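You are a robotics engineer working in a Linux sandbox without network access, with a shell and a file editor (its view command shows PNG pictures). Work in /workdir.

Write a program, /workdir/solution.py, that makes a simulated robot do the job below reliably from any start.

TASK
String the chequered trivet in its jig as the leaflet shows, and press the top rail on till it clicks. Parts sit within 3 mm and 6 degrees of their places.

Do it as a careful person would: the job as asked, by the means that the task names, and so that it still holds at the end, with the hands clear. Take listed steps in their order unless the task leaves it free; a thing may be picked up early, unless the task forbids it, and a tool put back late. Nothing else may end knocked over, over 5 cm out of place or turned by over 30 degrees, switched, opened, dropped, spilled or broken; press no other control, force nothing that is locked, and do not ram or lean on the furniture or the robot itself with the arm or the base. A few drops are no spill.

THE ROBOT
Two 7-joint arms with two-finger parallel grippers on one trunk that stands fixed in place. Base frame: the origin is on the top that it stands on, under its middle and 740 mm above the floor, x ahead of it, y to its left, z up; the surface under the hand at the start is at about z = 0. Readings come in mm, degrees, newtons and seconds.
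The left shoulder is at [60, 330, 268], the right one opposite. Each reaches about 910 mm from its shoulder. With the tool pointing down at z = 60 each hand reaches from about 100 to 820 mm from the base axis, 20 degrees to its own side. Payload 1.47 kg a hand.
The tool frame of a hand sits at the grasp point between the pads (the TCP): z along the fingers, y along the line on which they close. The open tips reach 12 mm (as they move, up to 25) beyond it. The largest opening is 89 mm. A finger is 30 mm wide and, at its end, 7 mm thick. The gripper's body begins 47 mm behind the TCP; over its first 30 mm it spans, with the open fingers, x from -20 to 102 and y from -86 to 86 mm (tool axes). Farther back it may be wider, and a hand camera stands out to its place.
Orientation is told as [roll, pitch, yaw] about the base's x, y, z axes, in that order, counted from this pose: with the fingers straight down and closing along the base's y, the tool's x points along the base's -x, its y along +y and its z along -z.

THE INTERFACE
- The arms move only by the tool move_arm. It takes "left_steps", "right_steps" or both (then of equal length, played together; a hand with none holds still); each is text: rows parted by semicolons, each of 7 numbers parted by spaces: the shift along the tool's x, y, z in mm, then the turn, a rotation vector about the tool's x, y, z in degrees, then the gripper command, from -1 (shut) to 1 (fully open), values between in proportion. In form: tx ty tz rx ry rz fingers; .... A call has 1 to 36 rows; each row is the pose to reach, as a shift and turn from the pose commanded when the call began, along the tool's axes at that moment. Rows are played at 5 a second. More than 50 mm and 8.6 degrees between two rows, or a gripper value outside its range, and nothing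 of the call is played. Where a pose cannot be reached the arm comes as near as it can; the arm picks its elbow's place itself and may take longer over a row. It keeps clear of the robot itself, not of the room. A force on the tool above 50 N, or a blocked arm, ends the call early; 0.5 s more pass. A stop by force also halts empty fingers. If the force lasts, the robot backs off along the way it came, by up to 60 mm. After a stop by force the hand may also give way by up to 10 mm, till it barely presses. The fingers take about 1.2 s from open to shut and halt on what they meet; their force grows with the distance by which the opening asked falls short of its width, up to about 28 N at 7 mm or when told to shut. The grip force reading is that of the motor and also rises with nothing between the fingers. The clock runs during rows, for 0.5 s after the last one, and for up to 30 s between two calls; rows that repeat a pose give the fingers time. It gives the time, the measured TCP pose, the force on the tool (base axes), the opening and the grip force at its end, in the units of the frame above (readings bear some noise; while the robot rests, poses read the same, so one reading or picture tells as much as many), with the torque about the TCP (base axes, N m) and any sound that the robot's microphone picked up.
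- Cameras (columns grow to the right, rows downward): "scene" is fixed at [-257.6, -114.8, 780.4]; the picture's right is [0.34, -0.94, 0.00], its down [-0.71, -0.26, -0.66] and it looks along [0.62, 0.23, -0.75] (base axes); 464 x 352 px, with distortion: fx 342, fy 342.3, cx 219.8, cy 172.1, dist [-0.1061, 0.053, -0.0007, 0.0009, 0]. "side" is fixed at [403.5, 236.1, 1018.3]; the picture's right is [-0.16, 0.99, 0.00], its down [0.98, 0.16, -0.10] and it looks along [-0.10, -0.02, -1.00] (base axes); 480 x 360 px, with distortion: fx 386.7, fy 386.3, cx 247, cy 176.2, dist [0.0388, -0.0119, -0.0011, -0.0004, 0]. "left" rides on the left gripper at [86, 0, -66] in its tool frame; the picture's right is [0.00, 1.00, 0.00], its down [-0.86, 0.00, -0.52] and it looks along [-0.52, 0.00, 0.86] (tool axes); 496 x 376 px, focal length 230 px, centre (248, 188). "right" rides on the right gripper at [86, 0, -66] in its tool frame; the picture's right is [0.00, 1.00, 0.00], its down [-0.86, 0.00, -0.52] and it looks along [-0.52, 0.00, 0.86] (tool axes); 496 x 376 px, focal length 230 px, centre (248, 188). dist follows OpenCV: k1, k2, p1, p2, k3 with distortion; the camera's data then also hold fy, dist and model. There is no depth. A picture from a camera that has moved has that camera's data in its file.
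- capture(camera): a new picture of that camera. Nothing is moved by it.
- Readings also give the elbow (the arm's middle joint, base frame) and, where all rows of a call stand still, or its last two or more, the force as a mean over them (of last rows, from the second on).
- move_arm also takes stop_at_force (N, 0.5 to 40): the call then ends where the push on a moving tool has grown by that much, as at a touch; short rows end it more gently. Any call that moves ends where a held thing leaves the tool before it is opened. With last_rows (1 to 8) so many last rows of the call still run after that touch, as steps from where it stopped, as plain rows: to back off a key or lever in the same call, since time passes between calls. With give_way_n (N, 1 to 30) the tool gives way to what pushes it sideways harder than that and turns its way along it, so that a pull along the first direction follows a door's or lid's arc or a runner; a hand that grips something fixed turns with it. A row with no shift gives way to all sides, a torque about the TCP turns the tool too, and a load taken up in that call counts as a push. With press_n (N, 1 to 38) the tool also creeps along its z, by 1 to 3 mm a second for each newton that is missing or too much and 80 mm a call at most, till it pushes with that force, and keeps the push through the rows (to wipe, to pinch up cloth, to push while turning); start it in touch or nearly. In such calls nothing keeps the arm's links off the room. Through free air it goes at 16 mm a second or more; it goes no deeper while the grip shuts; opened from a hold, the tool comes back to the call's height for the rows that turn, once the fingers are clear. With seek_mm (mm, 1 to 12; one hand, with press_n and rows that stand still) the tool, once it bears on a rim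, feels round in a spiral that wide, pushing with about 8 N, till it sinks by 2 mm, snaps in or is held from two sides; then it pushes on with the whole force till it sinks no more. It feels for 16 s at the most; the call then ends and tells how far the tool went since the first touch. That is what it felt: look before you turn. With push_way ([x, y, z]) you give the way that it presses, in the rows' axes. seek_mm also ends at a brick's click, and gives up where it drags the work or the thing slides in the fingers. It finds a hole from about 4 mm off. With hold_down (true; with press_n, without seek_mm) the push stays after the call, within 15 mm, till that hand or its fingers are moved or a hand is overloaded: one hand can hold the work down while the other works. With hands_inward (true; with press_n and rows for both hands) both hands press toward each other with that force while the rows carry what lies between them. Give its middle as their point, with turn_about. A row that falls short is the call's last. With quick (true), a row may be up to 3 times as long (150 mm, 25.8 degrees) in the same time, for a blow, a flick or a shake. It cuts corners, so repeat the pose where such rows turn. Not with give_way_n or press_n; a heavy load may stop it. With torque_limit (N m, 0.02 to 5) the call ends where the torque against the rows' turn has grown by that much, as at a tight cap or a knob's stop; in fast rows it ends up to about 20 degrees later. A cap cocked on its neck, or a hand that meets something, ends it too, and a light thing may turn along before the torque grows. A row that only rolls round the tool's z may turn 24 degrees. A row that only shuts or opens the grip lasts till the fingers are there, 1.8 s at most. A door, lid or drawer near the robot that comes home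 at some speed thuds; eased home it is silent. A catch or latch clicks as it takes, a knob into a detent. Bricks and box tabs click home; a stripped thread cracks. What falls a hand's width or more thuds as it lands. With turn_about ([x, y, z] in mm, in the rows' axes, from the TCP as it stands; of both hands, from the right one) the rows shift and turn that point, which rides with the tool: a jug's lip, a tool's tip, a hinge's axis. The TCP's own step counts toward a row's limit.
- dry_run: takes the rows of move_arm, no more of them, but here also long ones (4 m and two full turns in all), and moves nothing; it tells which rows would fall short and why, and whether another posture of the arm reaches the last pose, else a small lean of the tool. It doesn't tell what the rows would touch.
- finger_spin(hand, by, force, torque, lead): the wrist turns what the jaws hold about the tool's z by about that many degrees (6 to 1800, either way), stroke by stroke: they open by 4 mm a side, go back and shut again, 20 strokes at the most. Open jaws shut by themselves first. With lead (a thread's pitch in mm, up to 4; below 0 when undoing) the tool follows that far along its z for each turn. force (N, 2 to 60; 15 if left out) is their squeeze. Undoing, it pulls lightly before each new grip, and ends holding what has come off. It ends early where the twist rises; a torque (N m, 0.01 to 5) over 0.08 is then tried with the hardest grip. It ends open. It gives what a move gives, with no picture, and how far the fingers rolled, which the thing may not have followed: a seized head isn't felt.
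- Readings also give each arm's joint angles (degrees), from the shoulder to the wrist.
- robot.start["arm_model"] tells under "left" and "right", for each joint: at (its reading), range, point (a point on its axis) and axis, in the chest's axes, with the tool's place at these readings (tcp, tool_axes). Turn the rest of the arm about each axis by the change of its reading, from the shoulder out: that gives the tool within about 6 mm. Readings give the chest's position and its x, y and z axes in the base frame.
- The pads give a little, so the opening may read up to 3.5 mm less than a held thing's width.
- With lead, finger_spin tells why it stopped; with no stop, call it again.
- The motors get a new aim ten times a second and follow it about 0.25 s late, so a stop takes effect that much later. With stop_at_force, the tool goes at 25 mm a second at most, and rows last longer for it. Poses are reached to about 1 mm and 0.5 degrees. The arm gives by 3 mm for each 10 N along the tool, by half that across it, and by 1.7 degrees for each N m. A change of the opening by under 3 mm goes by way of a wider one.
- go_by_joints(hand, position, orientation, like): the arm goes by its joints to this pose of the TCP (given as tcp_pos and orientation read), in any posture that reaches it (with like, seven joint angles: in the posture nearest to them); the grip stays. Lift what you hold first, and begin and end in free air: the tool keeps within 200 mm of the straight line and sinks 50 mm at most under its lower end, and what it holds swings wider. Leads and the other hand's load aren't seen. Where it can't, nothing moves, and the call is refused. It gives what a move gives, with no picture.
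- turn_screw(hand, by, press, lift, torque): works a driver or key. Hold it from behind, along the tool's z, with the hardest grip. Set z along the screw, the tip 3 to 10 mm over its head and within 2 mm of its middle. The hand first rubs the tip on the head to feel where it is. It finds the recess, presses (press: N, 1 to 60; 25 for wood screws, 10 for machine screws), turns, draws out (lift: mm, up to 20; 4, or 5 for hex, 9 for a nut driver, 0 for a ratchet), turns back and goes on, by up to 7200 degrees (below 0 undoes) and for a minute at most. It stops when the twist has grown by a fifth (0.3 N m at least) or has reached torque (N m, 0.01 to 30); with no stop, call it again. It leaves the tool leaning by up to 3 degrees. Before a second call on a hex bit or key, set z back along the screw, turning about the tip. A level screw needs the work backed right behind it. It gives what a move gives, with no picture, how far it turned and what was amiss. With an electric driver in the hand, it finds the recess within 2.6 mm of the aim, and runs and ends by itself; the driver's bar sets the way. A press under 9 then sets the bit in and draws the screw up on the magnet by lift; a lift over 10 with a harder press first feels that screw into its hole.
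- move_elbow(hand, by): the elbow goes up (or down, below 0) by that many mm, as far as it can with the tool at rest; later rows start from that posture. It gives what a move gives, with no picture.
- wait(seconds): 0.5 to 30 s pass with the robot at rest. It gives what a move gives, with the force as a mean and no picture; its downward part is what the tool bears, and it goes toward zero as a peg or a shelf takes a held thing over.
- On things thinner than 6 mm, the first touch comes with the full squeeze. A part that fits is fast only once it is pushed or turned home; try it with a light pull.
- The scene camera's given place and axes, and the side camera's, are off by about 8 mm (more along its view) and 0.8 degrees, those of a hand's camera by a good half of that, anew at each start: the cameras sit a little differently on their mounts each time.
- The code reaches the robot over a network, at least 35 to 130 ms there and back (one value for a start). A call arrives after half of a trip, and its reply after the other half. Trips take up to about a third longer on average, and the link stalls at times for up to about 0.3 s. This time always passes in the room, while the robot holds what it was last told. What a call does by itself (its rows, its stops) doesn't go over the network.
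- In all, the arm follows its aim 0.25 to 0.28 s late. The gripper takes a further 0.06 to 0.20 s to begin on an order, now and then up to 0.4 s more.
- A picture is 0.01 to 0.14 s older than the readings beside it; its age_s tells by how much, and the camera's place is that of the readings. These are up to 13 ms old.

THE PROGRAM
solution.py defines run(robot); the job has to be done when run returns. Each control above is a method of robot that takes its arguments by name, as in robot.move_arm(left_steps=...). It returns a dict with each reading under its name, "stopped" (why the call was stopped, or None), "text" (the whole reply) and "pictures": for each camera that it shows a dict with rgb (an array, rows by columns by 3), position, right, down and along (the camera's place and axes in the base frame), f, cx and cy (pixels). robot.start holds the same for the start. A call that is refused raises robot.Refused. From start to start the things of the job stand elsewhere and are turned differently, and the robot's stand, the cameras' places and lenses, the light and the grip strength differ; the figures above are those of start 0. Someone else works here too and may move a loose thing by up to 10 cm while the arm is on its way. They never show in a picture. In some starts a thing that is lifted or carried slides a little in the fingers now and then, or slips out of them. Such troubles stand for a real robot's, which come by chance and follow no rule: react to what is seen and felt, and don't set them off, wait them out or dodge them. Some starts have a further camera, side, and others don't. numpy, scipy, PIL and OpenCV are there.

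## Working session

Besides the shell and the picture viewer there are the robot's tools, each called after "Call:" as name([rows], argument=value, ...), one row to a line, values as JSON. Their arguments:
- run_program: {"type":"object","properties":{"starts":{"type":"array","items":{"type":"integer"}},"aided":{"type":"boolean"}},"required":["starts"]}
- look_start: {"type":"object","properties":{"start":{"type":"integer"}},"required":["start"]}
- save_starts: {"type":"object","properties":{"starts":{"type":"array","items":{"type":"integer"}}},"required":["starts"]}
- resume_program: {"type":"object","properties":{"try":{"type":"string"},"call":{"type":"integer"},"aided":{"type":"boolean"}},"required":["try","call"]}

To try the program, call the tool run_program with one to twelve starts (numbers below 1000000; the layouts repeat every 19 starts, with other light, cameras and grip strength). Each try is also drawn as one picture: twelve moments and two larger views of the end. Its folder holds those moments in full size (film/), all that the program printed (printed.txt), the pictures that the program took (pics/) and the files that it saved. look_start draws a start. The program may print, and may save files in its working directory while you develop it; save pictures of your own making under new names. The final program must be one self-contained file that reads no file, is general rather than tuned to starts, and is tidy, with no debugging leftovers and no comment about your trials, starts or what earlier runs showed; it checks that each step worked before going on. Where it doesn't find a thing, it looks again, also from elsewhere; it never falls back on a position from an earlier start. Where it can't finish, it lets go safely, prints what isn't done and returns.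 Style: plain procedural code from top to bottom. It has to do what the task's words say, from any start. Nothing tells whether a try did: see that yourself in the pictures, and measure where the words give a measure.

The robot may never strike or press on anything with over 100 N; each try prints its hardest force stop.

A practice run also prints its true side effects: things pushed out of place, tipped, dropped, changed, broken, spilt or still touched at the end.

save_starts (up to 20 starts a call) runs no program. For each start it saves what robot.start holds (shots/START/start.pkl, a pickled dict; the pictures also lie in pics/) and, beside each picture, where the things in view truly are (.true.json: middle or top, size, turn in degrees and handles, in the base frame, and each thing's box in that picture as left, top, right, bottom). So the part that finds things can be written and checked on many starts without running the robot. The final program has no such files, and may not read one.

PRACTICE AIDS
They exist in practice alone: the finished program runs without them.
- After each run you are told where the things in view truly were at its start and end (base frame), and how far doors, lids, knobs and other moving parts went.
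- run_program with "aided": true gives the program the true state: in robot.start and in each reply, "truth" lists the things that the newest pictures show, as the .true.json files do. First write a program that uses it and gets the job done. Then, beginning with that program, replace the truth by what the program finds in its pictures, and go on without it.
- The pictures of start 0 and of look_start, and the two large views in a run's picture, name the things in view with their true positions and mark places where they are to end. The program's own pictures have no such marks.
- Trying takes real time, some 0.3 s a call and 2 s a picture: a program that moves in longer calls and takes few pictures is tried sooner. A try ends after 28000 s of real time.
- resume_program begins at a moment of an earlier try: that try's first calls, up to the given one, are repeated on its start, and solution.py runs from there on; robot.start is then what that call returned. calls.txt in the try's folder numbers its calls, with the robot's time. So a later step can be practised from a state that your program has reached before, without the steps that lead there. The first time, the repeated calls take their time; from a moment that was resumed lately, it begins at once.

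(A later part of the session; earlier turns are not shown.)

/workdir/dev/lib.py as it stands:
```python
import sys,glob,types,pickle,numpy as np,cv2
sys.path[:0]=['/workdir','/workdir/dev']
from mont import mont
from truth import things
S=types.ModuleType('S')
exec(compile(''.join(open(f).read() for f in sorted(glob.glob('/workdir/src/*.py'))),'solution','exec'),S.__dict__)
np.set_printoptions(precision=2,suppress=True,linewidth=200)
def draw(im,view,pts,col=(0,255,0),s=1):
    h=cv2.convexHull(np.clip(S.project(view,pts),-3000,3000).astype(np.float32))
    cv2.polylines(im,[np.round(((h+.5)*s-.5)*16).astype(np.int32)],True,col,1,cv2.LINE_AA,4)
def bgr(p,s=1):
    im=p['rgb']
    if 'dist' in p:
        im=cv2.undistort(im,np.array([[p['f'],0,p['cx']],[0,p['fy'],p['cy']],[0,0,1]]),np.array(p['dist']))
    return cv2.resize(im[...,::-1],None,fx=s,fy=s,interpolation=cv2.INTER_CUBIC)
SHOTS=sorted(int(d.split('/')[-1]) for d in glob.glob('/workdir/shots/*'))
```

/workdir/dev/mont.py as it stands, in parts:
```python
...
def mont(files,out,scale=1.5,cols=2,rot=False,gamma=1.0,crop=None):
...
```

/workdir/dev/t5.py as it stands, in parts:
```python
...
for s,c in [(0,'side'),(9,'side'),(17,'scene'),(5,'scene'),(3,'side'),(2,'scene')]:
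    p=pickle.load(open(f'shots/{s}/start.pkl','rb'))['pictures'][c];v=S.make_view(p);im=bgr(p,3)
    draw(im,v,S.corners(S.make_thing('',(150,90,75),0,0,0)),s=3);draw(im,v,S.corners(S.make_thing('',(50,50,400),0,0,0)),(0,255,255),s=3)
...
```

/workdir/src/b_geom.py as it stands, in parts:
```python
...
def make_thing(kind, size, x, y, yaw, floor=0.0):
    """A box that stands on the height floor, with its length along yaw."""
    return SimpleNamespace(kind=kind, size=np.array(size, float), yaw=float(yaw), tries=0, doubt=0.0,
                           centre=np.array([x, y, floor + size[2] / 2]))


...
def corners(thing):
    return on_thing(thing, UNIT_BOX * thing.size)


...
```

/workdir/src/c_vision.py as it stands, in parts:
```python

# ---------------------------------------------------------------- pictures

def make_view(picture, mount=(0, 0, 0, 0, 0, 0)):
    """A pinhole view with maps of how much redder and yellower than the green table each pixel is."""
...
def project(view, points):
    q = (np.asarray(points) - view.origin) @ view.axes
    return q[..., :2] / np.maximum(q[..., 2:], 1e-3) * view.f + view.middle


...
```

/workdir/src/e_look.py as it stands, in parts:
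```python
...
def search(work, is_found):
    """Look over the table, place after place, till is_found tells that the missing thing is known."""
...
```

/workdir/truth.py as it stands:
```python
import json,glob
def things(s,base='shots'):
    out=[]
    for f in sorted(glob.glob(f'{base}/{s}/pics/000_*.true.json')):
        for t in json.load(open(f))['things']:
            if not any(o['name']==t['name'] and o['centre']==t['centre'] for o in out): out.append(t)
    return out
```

View /tmp/m.png

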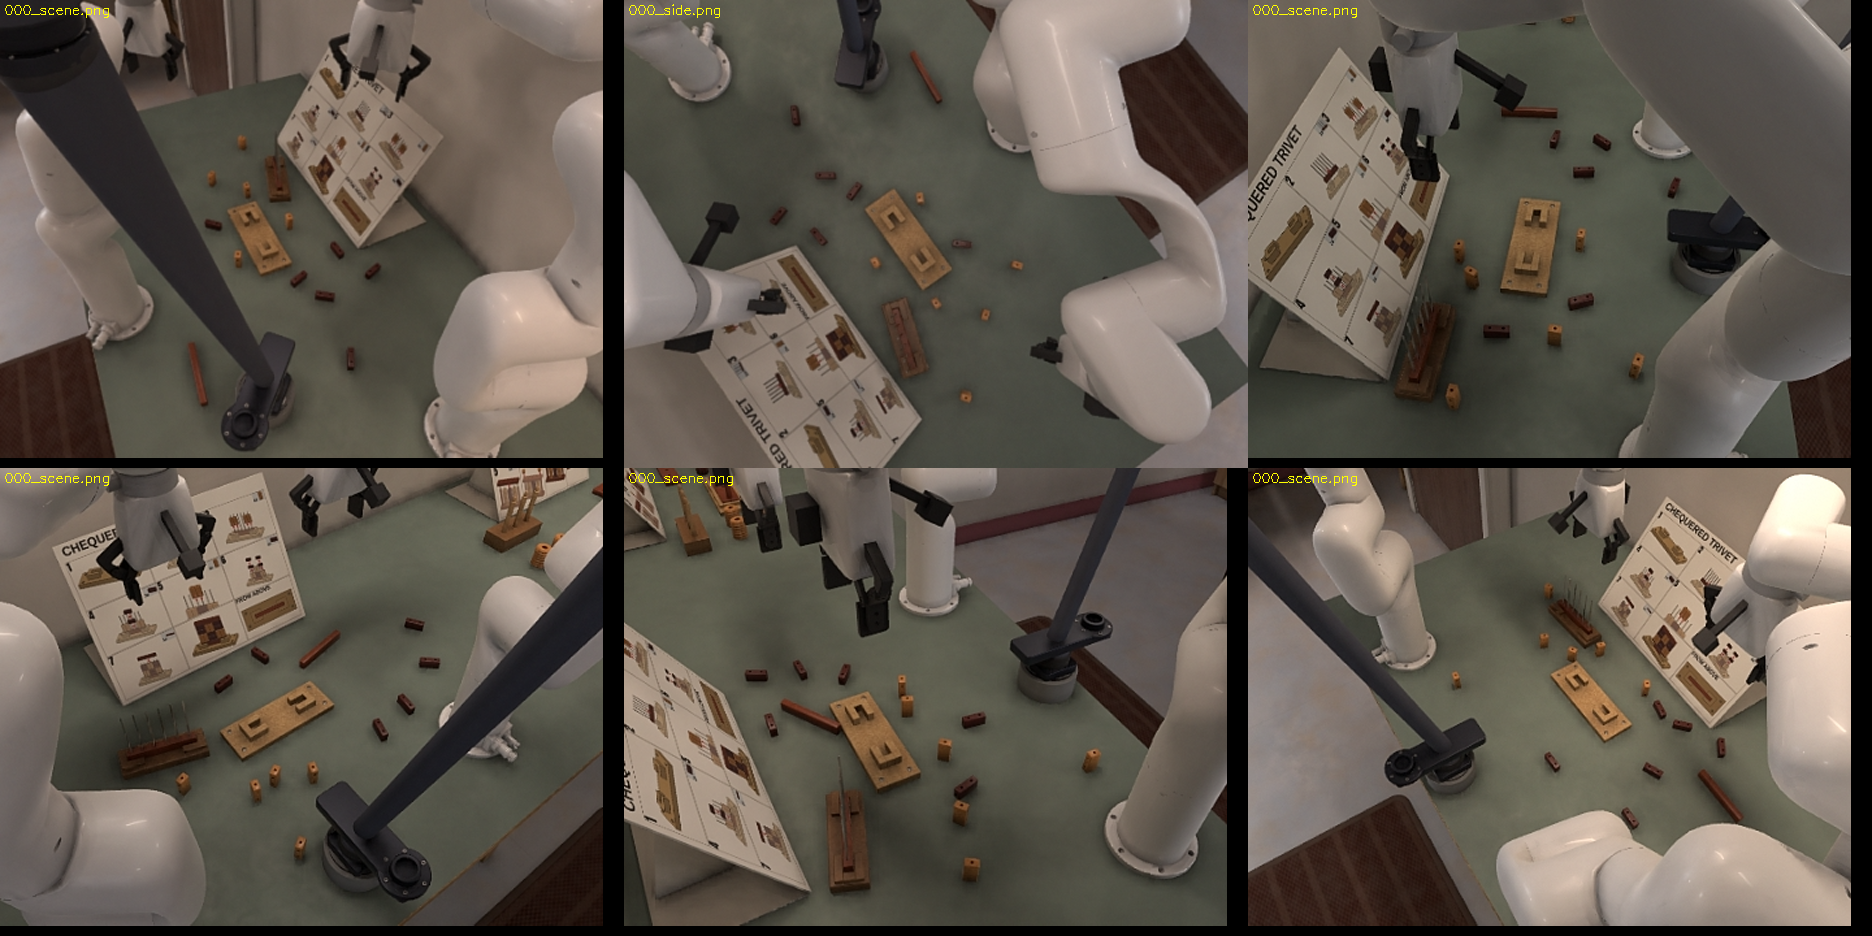

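```bash
cd /workdir && cat > dev/t_mast.py <<'X'
import sys; sys.path.insert(0,'dev')
from lib import *
ims=[]
def cyl(r,z0,z1,x=0,y=0):
    a=np.radians(np.arange(0,360,15))
    return np.array([(x+r*np.cos(t),y+r*np.sin(t),z) for t in a for z in (z0,z1)])
for s,cam in ((0,'side'),(0,'scene'),(7,'scene'),(9,'scene'),(18,'scene'),(2,'scene'),(8,'scene'),(12,'scene'),(13,'scene'),(14,'scene'),(15,'scene'),(16,'scene')):
    st=pickle.load(open(f'shots/{s}/start.pkl','rb'))
    p=st['pictures'][cam]; v=S.make_view(p); K=4
    im=bgr(p,K); im=(255*(im/255.)**0.6).astype(np.uint8)
    draw(im,v,cyl(47,0,1),(0,255,0),K); draw(im,v,cyl(47,40,41),(0,255,0),K)
    draw(im,v,S.corners(S.make_thing('p',(190,52,20),-28,0,0,88)),(0,0,255),K)
    draw(im,v,np.r_[cyl(20,108,109,-20),cyl(20,500,501,-20)],(255,0,0),K)
    c=S.project(v,np.array([0,0,80.]))*K
    im=cv2.copyMakeBorder(im,400,400,400,400,0); x,y=(c+400).astype(int)
    if 300<x<im.shape[1]-300 and 300<y<im.shape[0]-300:
        im=im[y-280:y+200,x-240:x+240].copy(); cv2.putText(im,f'{s} {cam} {np.round(p["position"])}',(4,14),0,.45,(0,255,255),1); ims.append(im)
mont(ims,'/tmp/m.png',1,4)
X
python dev/t_mast.py
```

```text
(no output)
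```

View /tmp/m.png

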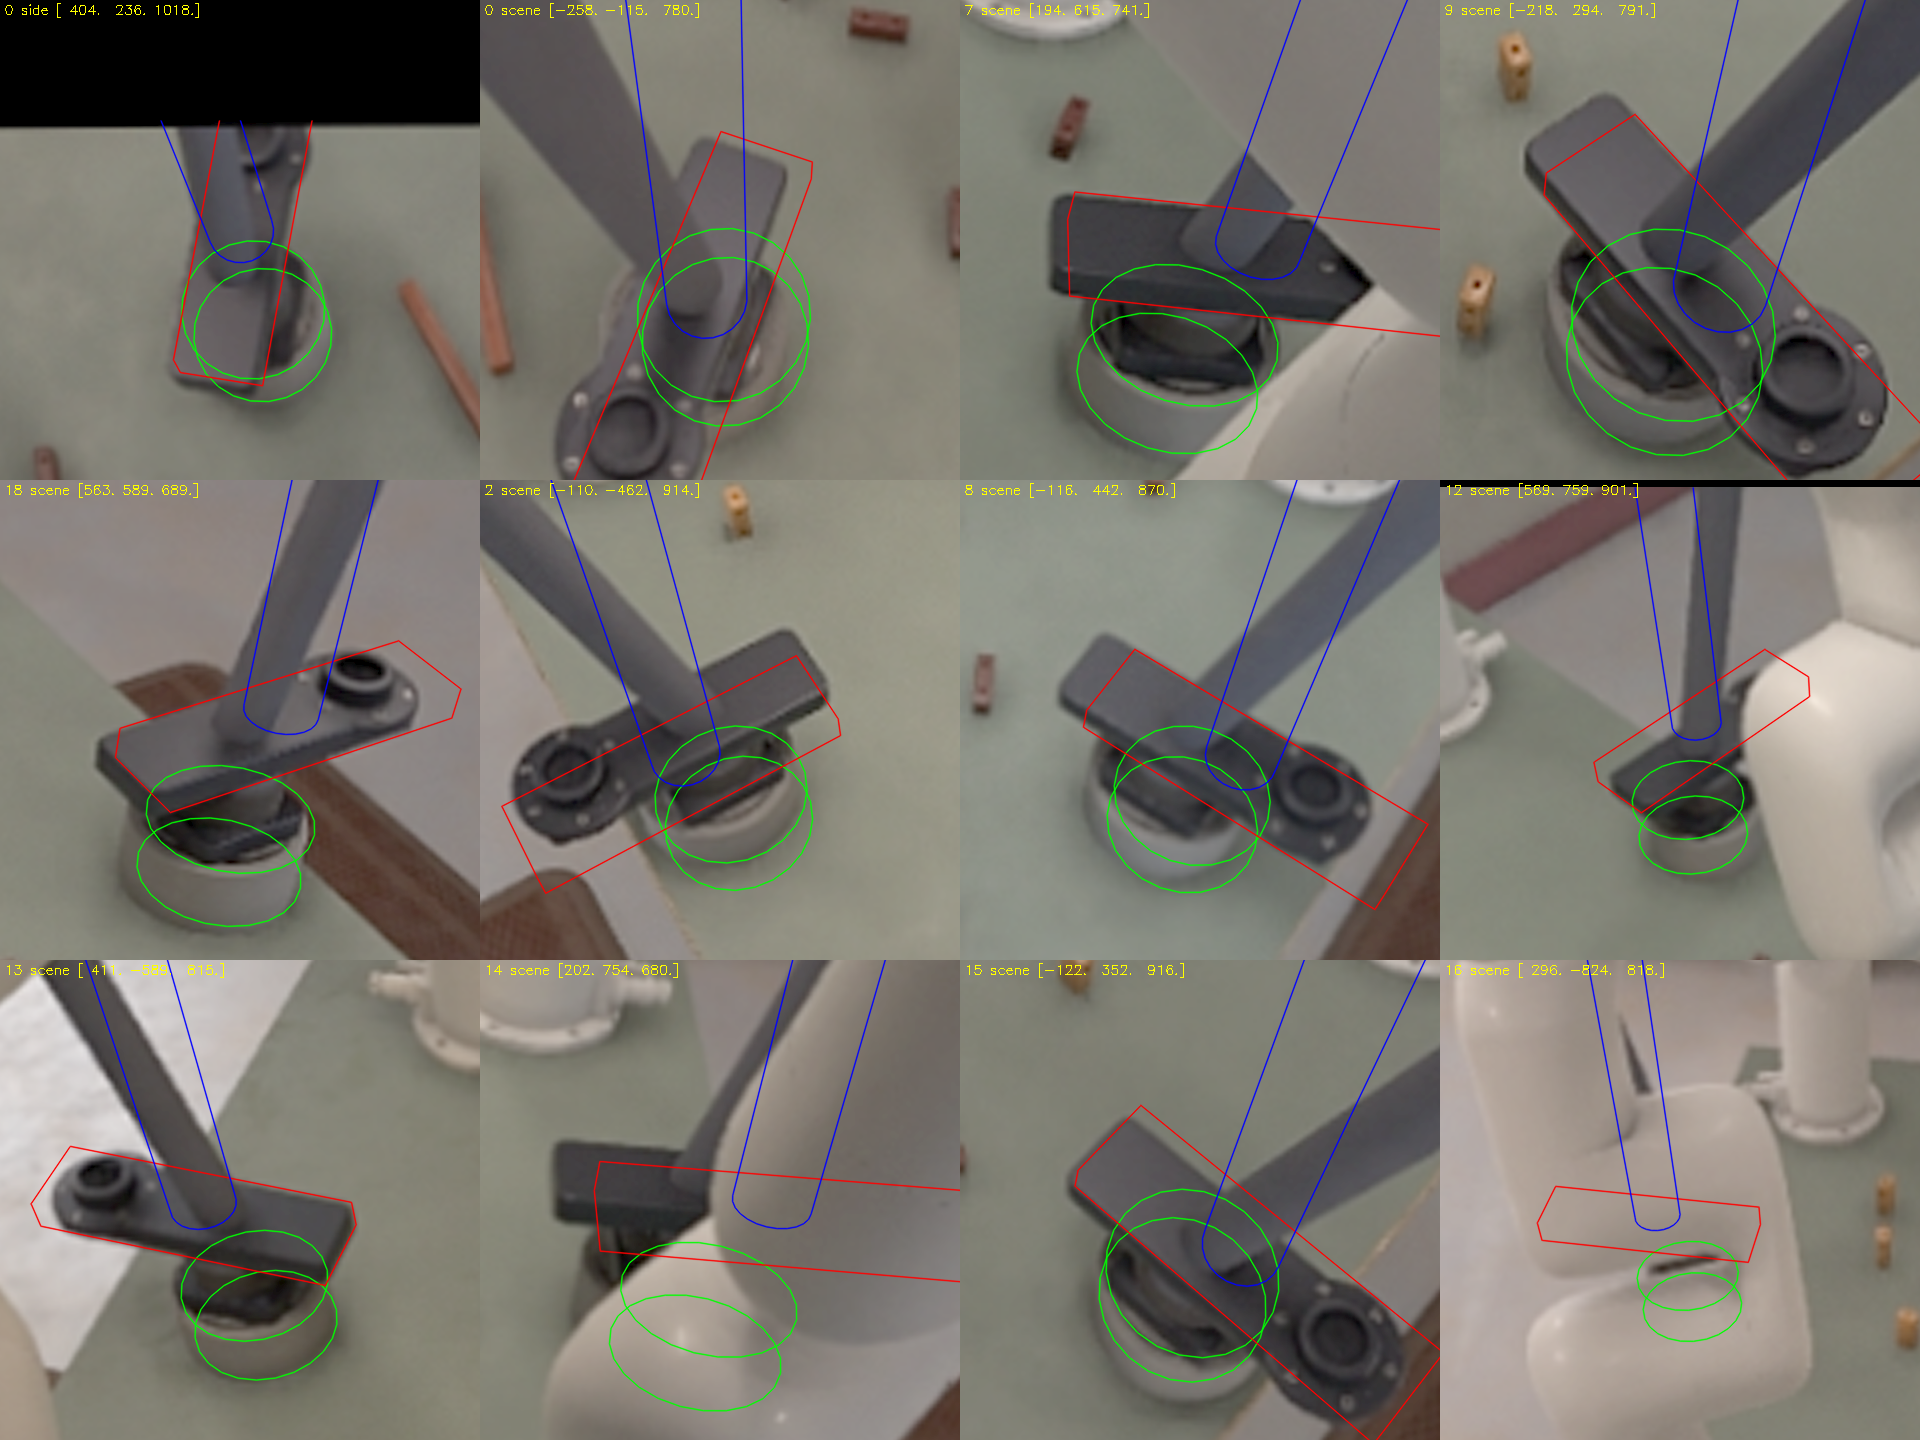

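```bash
cd /workdir && for s in 0 2 7 8 9; do echo == $s; grep -n "do_step\|shift_part\|GiveUp" runs/017_start$s/out.txt | grep -v "<< do_step" | tail -12 | cut -c1-140 | head -3; done; awk '/>> do_step <top rail/{f=1} f' runs/017_start0/out.txt | head -40 | cut -c1-330
```

```text
== 0
959:734 >> shift_part <top rail [-1.1 130.0 9.7] y37 h19 m0.97 d294 t1 Y0.18>
982:747 >> shift_part <top rail [-1.6 129.6 9.7] y38 h19 m0.97 d296 t2 Y0.18>
1007:761 >> shift_part <top rail [-0.8 129.4 9.7] y38 h19 m0.96 d301 t3 Y0.20>
== 2
383:343 >> shift_part <pale [108.5 180.4 19.5] y79 h39 m0.92 d340 t2 Y0.33>
430:362 >> shift_part <pale [108.4 179.9 19.5] y80 h39 m0.64 d1007 t3 Y0.35>
469:380 >> shift_part <pale [108.3 180.4 19.5] y80 h39 m0.94 d318 t4 Y0.33>
== 7
425:327 >> shift_part <pale [105.8 198.7 19.5] y69 h39 m0.92 d652 t2 Y0.61>
475:348 >> shift_part <pale [105.2 198.4 19.5] y74 h39 m0.52 d1838 t3 Y0.37>
517:365 >> shift_part <pale [105.5 198.9 19.5] y72 h39 m0.76 d612 t4 Y0.34>
== 8
600:523 >> shift_part <top rail [162.1 -260.1 9.7] y120 h19 m0.97 d383 t2 Y0.27>
640:546 >> shift_part <top rail [162.1 -259.4 9.7] y120 h19 m0.96 d294 t3 Y0.18>
684:565 >> shift_part <top rail [161.9 -259.1 9.7] y120 h19 m0.98 d287 t4 Y0.18>
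== 9
428:387 >> shift_part <pale [56.6 60.2 19.5] y123 h39 m0.74 d673 t2 Y0.31>
442:403 >> shift_part <pale [57.3 61.0 19.5] y123 h39 m0.67 d877 t3 Y0.32>
455:416 >> shift_part <pale [56.8 60.5 19.5] y124 h39 m0.63 d1044 t4 Y0.34>
478 >> do_step <top rail 0.0 111.0>
478 >> look_at [311.0 169.5 0.0] 400
478   #369 dry every row is in reach
480   #370 mv r 4 [283.7, 114.7, 309.2] [-0.1, 20.2, -116.6] F [-0.8, -0.8, -0.6] gap 24.5 J [35, -13, 26, 122, 8, 49, -6]   
480   #371 capture {'camera': 'right'}
480 << choose_part top rail = <top rail [-0.5 133.9 9.7] y38 h19 m0.81 d1537 t0 Y0.21>
480 << plan_fitting <top rail [-0.5 133.9 9.7] y38 h19 m0.81 d1537 t0 Y0.21> <top rail 0.0 111.0> = None
480 >> look_at [-0.5 133.9 9.7] 250
480   #372 dry right hand would fall short: row 12, 13, 14, 15, 16, 17, 18 (row 12: the arm would meet the other arm; short by 6.0 mm and 3.0 degrees; no clear posture reaches the last pose from here; it does with the tool turned by [-2.0, 15.0,
480   #373 dry right hand would fall short: row 9, 10, 11, 12, 13, 14, 15, 16, 17, 18 (row 9: the arm would meet the other arm; short by 4.0 mm and 2.0 degrees; no clear posture reaches the last pose from here; it does with the tool turned by [9
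480   #374 dry right hand would fall short: row 13, 14, 15, 16, 17, 18, 19, 20, 21, 22, 23 (row 13: the arm would meet the other arm; short by 4.0 mm and 2.0 degrees; no clear posture reaches the last pose from here; it does with the tool turned
480   #375 dry right hand would fall short: row 12, 13, 14, 15, 16, 17, 18, 19, 20, 21, 22, 23 (row 12: the arm would meet the other arm; short by 15.0 mm and 8.0 degrees; no clear posture reaches the last pose from here; it does with the tool t
480   #376 dry right hand would fall short: row 4, 5, 6, 7, 8 (row 4: the arm would meet the other arm; short by 4.0 mm and 1.0 degrees; no clear posture reaches the last pose from here; it does with the tool turned by [24.0, -18.0, 4.0] degrees
480   #377 dry right hand would fall short: row 5, 6, 7, 8 (row 5: the arm would meet the other arm; short by 15.0 mm and 1.0 degrees; no clear posture reaches the last pose from here)
480 >> park right
480   #378 dry every row is in reach
483   #379 mv r 6 [286.9, -104.1, 320.0] [-0.2, 0.0, -134.8] F [0.3, -0.6, 0.4] gap 24.5 J [28, -32, 13, 130, 7, 81, -8]   
483   #380 dry right hand would fall short: row 9, 10 (row 9: the arm would meet the other arm; short by 24.0 mm and 1.0 degrees; no clear posture reaches the last pose from here; it does with the tool turned by [23.0, 18.0, -5.0] degrees about 
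483   #381 dry every row is in reach
488   #382 mv l 14 [275.4, 531.4, 284.8] [0.0, 5.3, -98.7] F [-0.2, -0.3, -0.4] gap 24.4 J [-8, -45, -24, 142, -21, 78, 60]   
491   #383 mv l 14 [324.5, 310.9, 246.5] [-0.2, 10.4, 163.1] F [0.2, -0.9, 0.0] gap 24.4 J [30, -58, -21, 157, -19, 69, 5]   
494   #384 mv l 13 [219.1, 154.5, 210.8] [-0.1, 14.9, 72.2] F [0.0, -0.1, -0.1] gap 24.4 J [70, -65, -30, 164, -16, 69, -49]   
497   #385 mv l 13 [57.2, 116.9, 175.6] [0.1, 19.9, -17.4] F [-0.1, -0.7, -0.5] gap 24.4 J [117, -56, -40, 161, -14, 73, -100]   
497   #386 capture {'camera': 'left'}
497 << look_closely . <top rail [-0.5 133.9 9.7] y38 h19 m0.81 d1537 t1 Y0.21> = <top rail [-0.9 129.8 9.7] y38 h19 m0.97 d294 t1 Y0.19>
497 << plan_fitting <top rail [-0.9 129.8 9.7] y38 h19 m0.97 d294 t1 Y0.19> <top rail 0.0 111.0> = None
497 >> shift_part <top rail [-0.9 129.8 9.7] y38 h19 m0.97 d294 t1 Y0.19>
497 >> park left
497   #387 dry every row is in reach
502   #388 mv l 10 [283.3, 212.7, 226.6] [-0.2, 12.9, 51.1] F [1.1, 0.3, 0.7] gap 24.4 J [74, -62, -44, 151, -25, 80, -76]   
504   #389 mv l 10 [295.9, 491.4, 279.1] [-0.1, 6.1, 119.3] F [0.0, 0.7, -0.7] gap 24.4 J [34, -66, -46, 138, -36, 94, -55]   
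507   #390 mv l 9 [59.5, 648.1, 318.4] [-0.2, 0.3, 179.9] F [-0.2, -0.4, -0.1] gap 24.4 J [-1, -70, -46, 126, -46, 109, -39]   
507   #391 dry right hand would fall short: row 10, 11 (row 10: the arm would meet the other arm; short by 18.0 mm and 1.0 degrees; no clear posture reaches the last pose from here; it does with the tool turned by [11.0, 9.0, -4.0] degrees about
507   #392 dry right hand would fall short: row 10, 11 (row 10: the arm would meet the other arm; short by 18.0 mm and 1.0 degrees; no clear posture reaches the last pose from here; it does with the tool turned by [11.0, 9.0, -4.0] degrees about
507   #393 dry right hand would fall short: row 10, 11 (row 10: the arm would meet the other arm; short by 38.0 mm and 4.0 degrees; no clear posture reaches the last pose from here; it does with the tool turned by [10.0, 8.0, -8.0] degrees about
507   #394 dry right hand would fall short: row 10, 11 (row 10: the arm would meet the other arm; short by 38.0 mm and 4.0 degrees; no clear posture reaches the last pose from here; it does with the tool turned by [10.0, 8.0, -8.0] degrees about
507   #395 dry right hand would fall short: row 25, 26, 27 (row 25: the arm would meet the other arm; short by 7.0 mm and 3.0 degrees; no clear posture reaches the last pose from here; it does with the tool turned by [-9.0, 12.0, 0.0] degrees ab
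507   #396 dry right hand would fall short: row 25, 26, 27 (row 25: the arm would meet the other arm; short by 7.0 mm and 3.0 degrees; no clear posture reaches the last pose from here; it does with the tool turned by [-9.0, 12.0, 0.0] degrees ab
507   #397 dry right hand would fall short: row 25, 26, 27 (row 25: the arm would meet the other arm; short by 14.0 mm and 6.0 degrees; another posture of the arm reaches the last pose)
507   #398 dry right hand would fall short: row 25, 26, 27 (row 25: the arm would meet the other arm; short by 14.0 mm and 6.0 degrees; another posture of the arm reaches the last pose)
```

```bash
cd /workdir && cat solution.py | tail -90 | head -50; cat runs/018_start7/printed.txt | head -60 | cut -c1-200; python - <<'X'
import pickle
st=pickle.load(open('/workdir/shots/0/start.pkl','rb'))
print(st['arm_model']['left'])
X
```

```text
def fell_onto_rods(work, step):
    """Whether a part that slipped out right over its place has landed on its rods."""
    arm = min(work.arms, key=lambda arm: arm.parked)
    place = on_thing(work.jig, (step.along + step.offset, 0, 0))
    over_place = work.lost_at is not None and np.linalg.norm((work.lost_at - place)[:2]) < 15
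    return over_place and step.kind != 'rod rail' and press_home(work, arm, step)


def do_step(work, step):
    """Fetch and fit one part, trying anew after setbacks."""
    for attempt in range(10):
        try:
            if attempt:
                recover(work)
                if fell_onto_rods(work, step):
                    work.lost_at = None
                    return
            plan = fetch(work, step)
            carry(work, plan.arm, plan.above)
            (fit_rod_rail if step.kind == 'rod rail' else thread)(work, plan.arm, step)
            return
        except Setback as setback:
            print(f'Trying again, as {setback}.')
    raise GiveUp(f'the {step.kind} part could not be fitted')


def run(robot):
    work = SimpleNamespace(robot=robot, arms=[], jig=None, leaflet=None, holder=None, holder_full=True, parts=[],
                           done=0, heard='', lost_at=None, rail_holes=np.zeros(3))
    for name in SHOULDERS:
        model = robot.start['arm_model'][name]
        work.arms.append(SimpleNamespace(name=name, gap=88.8, load=None, width=0, parked=False, mount=np.zeros(6),
                                         wrist_sense=np.sign(model['axis'][6][2])))
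    note_readings(work, robot.start)
    for arm in work.arms:
        arm.pose = arm.measured
    try:
        locate_jig(work)
        survey(work)
        for step in STEPS:
            do_step(work, step)
            work.done += 1
        print('The trivet is strung and the top rail has clicked.')
    except (GiveUp, Setback) as reason:
        print(f'Not done: {reason}. {work.done} of {len(STEPS)} parts are fitted.')
    for arm in work.arms:
        if not arm.parked and work.jig is not None:
            park(work, arm)
{'at': [-75.56, -17.51, 53.29, 117.78, 14.58, 73.4, 152.17], 'range': [[-175.0, 175.0], [-116.0, 118.0], [-175.0, 175.0], [-3.0, 181.0], [-175.0, 175.0], [-95.0, 178.0], [-175.0, 175.0]], 'point': [[60.0, 330.0, 0.0], [60.0, 330.0, 0.0], [38.0, 244.6, 279.5], [86.2, 263.1, 288.9], [404.6, 409.1, 263.0], [404.6, 409.1, 263.0], [471.8, 444.6, 166.1]], 'axis': [[0.0, 0.0, -1.0], [-0.9684, 0.2493, 0.0], [0.075, 0.2913, -0.9537], [-0.3883, 0.8894, 0.2411], [-0.8475, -0.4474, 0.2854], [-0.4669, 0.8843, -0.0001], [-0.0003, -0.0001, 1.0]], 'slides': [False, False, False, False, False, False, False], 'tcp': [471.8, 444.6, 16.3], 'tool_axes': [[-1.0, 0.0, -0.0003], [0.0, 1.0, 0.0001], [0.0003, 0.0001, -1.0]]}
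```

```bash
cd /workdir && for d in runs/017_start* runs/011_start17; do grep -h " jig <" $d/out.txt | python -c "
import sys,re,numpy as np
for l in sys.stdin:
    x,y,a=map(float,re.search(r'leaflet \[(.*?)\]',l).group(1).split())
    n=np.array([-np.sin(np.radians(a)),np.cos(np.radians(a))])
    print('$d',[round(185-(np.array(s)-[x,y])@n) for s in ((60,330),(60,-330))], l[:60])
"; done; python - <<'X'
import sys; sys.path.insert(0,'/workdir/dev')
from lib import *
import truth; print(truth.__file__)
X
grep -c . runs/017_start1/out.txt; grep -o "J \[[^]]*\]" runs/017_start*/out.txt | python -c "
import sys,numpy as np,re
J=np.array([eval(l.split('J ')[1]) for l in sys.stdin]); print(J.min(0),J.max(0),np.percentile(np.abs(J),[50,90,99],axis=0))"
```

```text
runs/017_start0 [697, 243] 48 jig <jig [332.8 148.9 7.0] y45 h14 m0.00 d0 t0 Y0.00> 44.
runs/017_start1 [621, 622] 49 jig <jig [330.1 -9.7 7.0] y91 h14 m0.00 d0 t0 Y0.00> 90.5
runs/017_start10 [630, 640] 50 jig <jig [330.3 40.5 7.0] y90 h14 m0.00 d0 t0 Y0.00> 89.9
runs/017_start11 [650, 646] 50 jig <jig [330.1 -9.4 7.0] y90 h14 m0.00 d0 t0 Y0.00> 89.9
runs/017_start2 [658, 618] 51 jig <jig [329.6 -9.6 7.0] y90 h14 m0.00 d0 t0 Y0.00> 89.9
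runs/017_start3 [647, 653] 48 jig <jig [330.2 90.1 7.0] y90 h14 m0.00 d0 t0 Y0.00> 90.0
runs/017_start4 [610, 595] 59 jig <jig [280.0 -60.1 7.0] y90 h14 m0.00 d0 t0 Y0.00> 89.
runs/017_start5 [656, 653] 57 jig <jig [329.5 -60.0 7.0] y90 h14 m0.00 d0 t0 Y0.00> 90.
runs/017_start6 [632, 638] 47 jig <jig [330.1 39.8 7.0] y90 h14 m0.00 d0 t0 Y0.00> 89.9
runs/017_start7 [567, 586] 48 jig <jig [280.0 -9.7 7.0] y90 h14 m0.00 d0 t0 Y0.00> 89.6
runs/017_start8 [587, 597] 50 jig <jig [279.5 -10.4 7.0] y90 h14 m0.00 d0 t0 Y0.00> 90.
runs/017_start9 [600, 594] 49 jig <jig [279.9 -59.8 7.0] y90 h14 m0.00 d0 t0 Y0.00> 90.
runs/011_start17 [666, 632] 47 jig <jig [330.1 -9.5 7.0] y90 h14 m0.00 d0 t0> 89.5759917
/workdir/truth.py
590
[-175 -112 -157   52  -89  -57 -175] [176 113 155 180 106 143 165] [[ 41.    21.    28.   135.    10.    54.    44.  ]
 [ 87.    50.   104.   155.3   37.    83.   104.  ]
 [158.26  84.   143.   170.    75.   108.   147.  ]]
```

```bash
cd /workdir && head -20 truth.py; cat > solution.py <<'X'
import numpy as np
def run(robot):
    s=robot.start
    for h in ('left','right'):
        print(h,s[h+'_joint angles'],s[h+'_elbow'],s['time_s'])
        for by in (400,200,100,100):
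            try:
                r=robot.move_elbow(hand=h,by=by)
                print(by,r[h+'_joint angles'],r[h+'_elbow'],r[h+'_tcp_pos'],r['time_s'],r['stopped'],r['text'][:160].replace('\n',' '))
            except robot.Refused as e: print(by,'refused',e)
X
grep -n "" runs/017_start0/calls.txt | sed -n 388,392p | cut -c1-100
```

```text
import json,glob
def things(s,base='shots'):
    out=[]
    for f in sorted(glob.glob(f'{base}/{s}/pics/000_*.true.json')):
        for t in json.load(open(f))['things']:
            if not any(o['name']==t['name'] and o['centre']==t['centre'] for o in out): out.append(t)
    return out
388:388 501.8 s move_arm
389:389 504.5 s move_arm
390:390 506.9 s move_arm
391:391 506.9 s dry_run
392:392 507.0 s dry_run
```

Call:
resume_program(try="runs/017_start0", call=390)

```text
start 0: the program ran to its end; ended at 515 s after 8 calls; force stops 0; side effects: none; picture: runs/019_start0/film.png
truly, at the start (base frame, mm): rod rail middle [523.0, 174.0, 72.0], turned -153.0 degrees; large pale block middle [454.0, 321.0, 19.0], turned -6.0 degrees; large dark block middle [356.0, -28.0, 10.0], turned -130.0 degrees; large pale block middle [389.0, 95.0, 19.0], turned -141.0 degrees; large dark block middle [233.0, -36.0, 10.0], turned 100.0 degrees; large pale block middle [447.0, 224.0, 19.0], turned 42.0 degrees; large dark block middle [328.0, -114.0, 10.0], turned 151.0 degrees; large pale block middle [250.0, 159.0, 19.0], turned 19.0 degrees; large dark block middle [120.0, -119.0, 10.0], turned -163.0 degrees; large pale block middle [350.0, 367.0, 19.0], turned 83.0 degrees; large dark block middle [326.0, 256.0, 10.0], turned -87.0 degrees; large pale block middle [612.0, 308.0, 19.0], turned 83.0 degrees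; large dark block middle [255.0, 26.0, 10.0], turned 153.0 degrees; top rail middle [-2.0, 129.0, 10.0], turned 38.0 degrees; trivet leaflet middle [595.0, 14.0, 133.0], turned -134.0 degrees; rail holder middle [523.0, 174.0, 13.0], turned -153.0 degrees
truly, at the end (base frame, mm): rod rail middle [333.0, 149.0, 68.0], turned -135.0 degrees; large pale block middle [312.0, 128.0, 52.0], turned 45.0 degrees; large dark block middle [306.0, 121.0, 81.0], turned -136.0 degrees; large pale block middle [298.0, 115.0, 52.0], turned -135.0 degrees; large dark block middle [305.0, 122.0, 100.0], turned 45.0 degrees; large pale block middle [340.0, 156.0, 91.0], turned 45.0 degrees; large dark block middle [361.0, 176.0, 81.0], turned -135.0 degrees; large pale block middle [326.0, 142.0, 91.0], turned 45.0 degrees; large dark block middle [361.0, 176.0, 100.0], turned -135.0 degrees; large pale block middle [368.0, 183.0, 52.0], turned 45.0 degrees; large dark block middle [332.0, 149.0, 43.0], turned -135.0 degrees; large pale block middle [354.0, 169.0, 52.0], turned 45.0 degrees; large dark block middle [334.0, 149.0, 62.0], turned -135.0 degrees; top rail middle [-2.0, 129.0, 10.0], turned 38.0 degrees; trivet leaflet middle [595.0, 14.0, 133.0], turned -134.0 degrees
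left [-1.0, -70.1, -46.1, 126.1, -45.8, 108.6, -39.1] [-206.3, 364.9, 402.5] 506.9
400 [-64.9, -33.8, -18.6, 130.8, -10.3, 81.7, -79.4] [-8.5, 226.8, 539.0] [60.3, 647.7, 318.1] 508.6 None time_s: 508.6 left_tcp_pos: [60.3, 647.7, 318.1] left_orientation: [0.1, 0.0, 179.7] left_wrist_force: [0.0, 1.2, -0.6] left_wrist_torque: [0.0, -0.05, 0.02] le
200 [-83.6, -31.7, -4.8, 131.0, -2.5, 80.7, -87.5] [41.3, 223.0, 548.5] [60.2, 647.8, 318.5] 509.7 None time_s: 509.7 left_tcp_pos: [60.2, 647.8, 318.5] left_orientation: [0.0, 0.0, 179.8] left_wrist_force: [-0.2, -0.9, 0.2] left_wrist_torque: [-0.02, -0.01, 0.01]
100 [-83.5, -31.7, -4.9, 131.0, -2.6, 80.7, -87.5] [41.3, 223.0, 548.5] [60.2, 647.8, 318.6] 510.6 None time_s: 510.6 left_tcp_pos: [60.2, 647.8, 318.6] left_orientation: [0.0, 0.0, 179.7] left_wrist_force: [0.1, 0.1, 0.1] left_wrist_torque: [-0.01, -0.01, 0.0] le
100 [-83.5, -31.7, -4.9, 131.0, -2.6, 80.7, -87.5] [41.3, 223.0, 548.5] [60.2, 647.8, 318.6] 511.4 None time_s: 511.4 left_tcp_pos: [60.2, 647.8, 318.6] left_orientation: [0.0, 0.0, 179.7] left_wrist_force: [0.2, -0.1, -1.0] left_wrist_torque: [0.04, 0.01, 0.0] le
right [27.6, -32.0, 13.0, 130.2, 7.0, 81.3, -7.6] [-41.4, -373.6, 545.0] 506.9
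400 [27.6, -32.0, 13.0, 130.2, 7.0, 81.3, -7.6] [-45.6, -368.6, 545.1] [286.6, -104.1, 320.0] 512.3 None time_s: 512.3 left_tcp_pos: [60.2, 647.8, 318.6] left_orientation: [0.0, 0.0, 179.7] left_wrist_force: [-0.3, -0.2, -0.4] left_wrist_torque: [0.0, -0.02, 0.01] 
200 [27.6, -32.0, 13.0, 130.2, 7.0, 81.3, -7.6] [-45.6, -368.6, 545.1] [286.6, -104.1, 320.0] 513.2 None time_s: 513.2 left_tcp_pos: [60.2, 647.8, 318.6] left_orientation: [0.0, 0.0, 179.7] left_wrist_force: [-0.2, -0.3, -0.6] left_wrist_torque: [0.0, 0.04, 0.0] le
100 [27.6, -32.0, 13.0, 130.2, 7.0, 81.3, -7.6] [-45.6, -368.6, 545.1] [286.6, -104.1, 320.0] 514.0 None time_s: 514.0 left_tcp_pos: [60.2, 647.8, 318.6] left_orientation: [0.0, 0.0, 179.7] left_wrist_force: [-0.6, -0.8, -0.3] left_wrist_torque: [-0.02, 0.02, 0.0] 
100 [27.6, -32.0, 13.0, 130.2, 7.0, 81.3, -7.6] [-45.6, -368.6, 545.1] [286.6, -104.1, 320.0] 514.9 None time_s: 514.9 left_tcp_pos: [60.2, 647.8, 318.6] left_orientation: [0.0, 0.0, 179.7] left_wrist_force: [0.8, -0.2, 0.1] left_wrist_torque: [0.0, 0.02, -0.01] le
```

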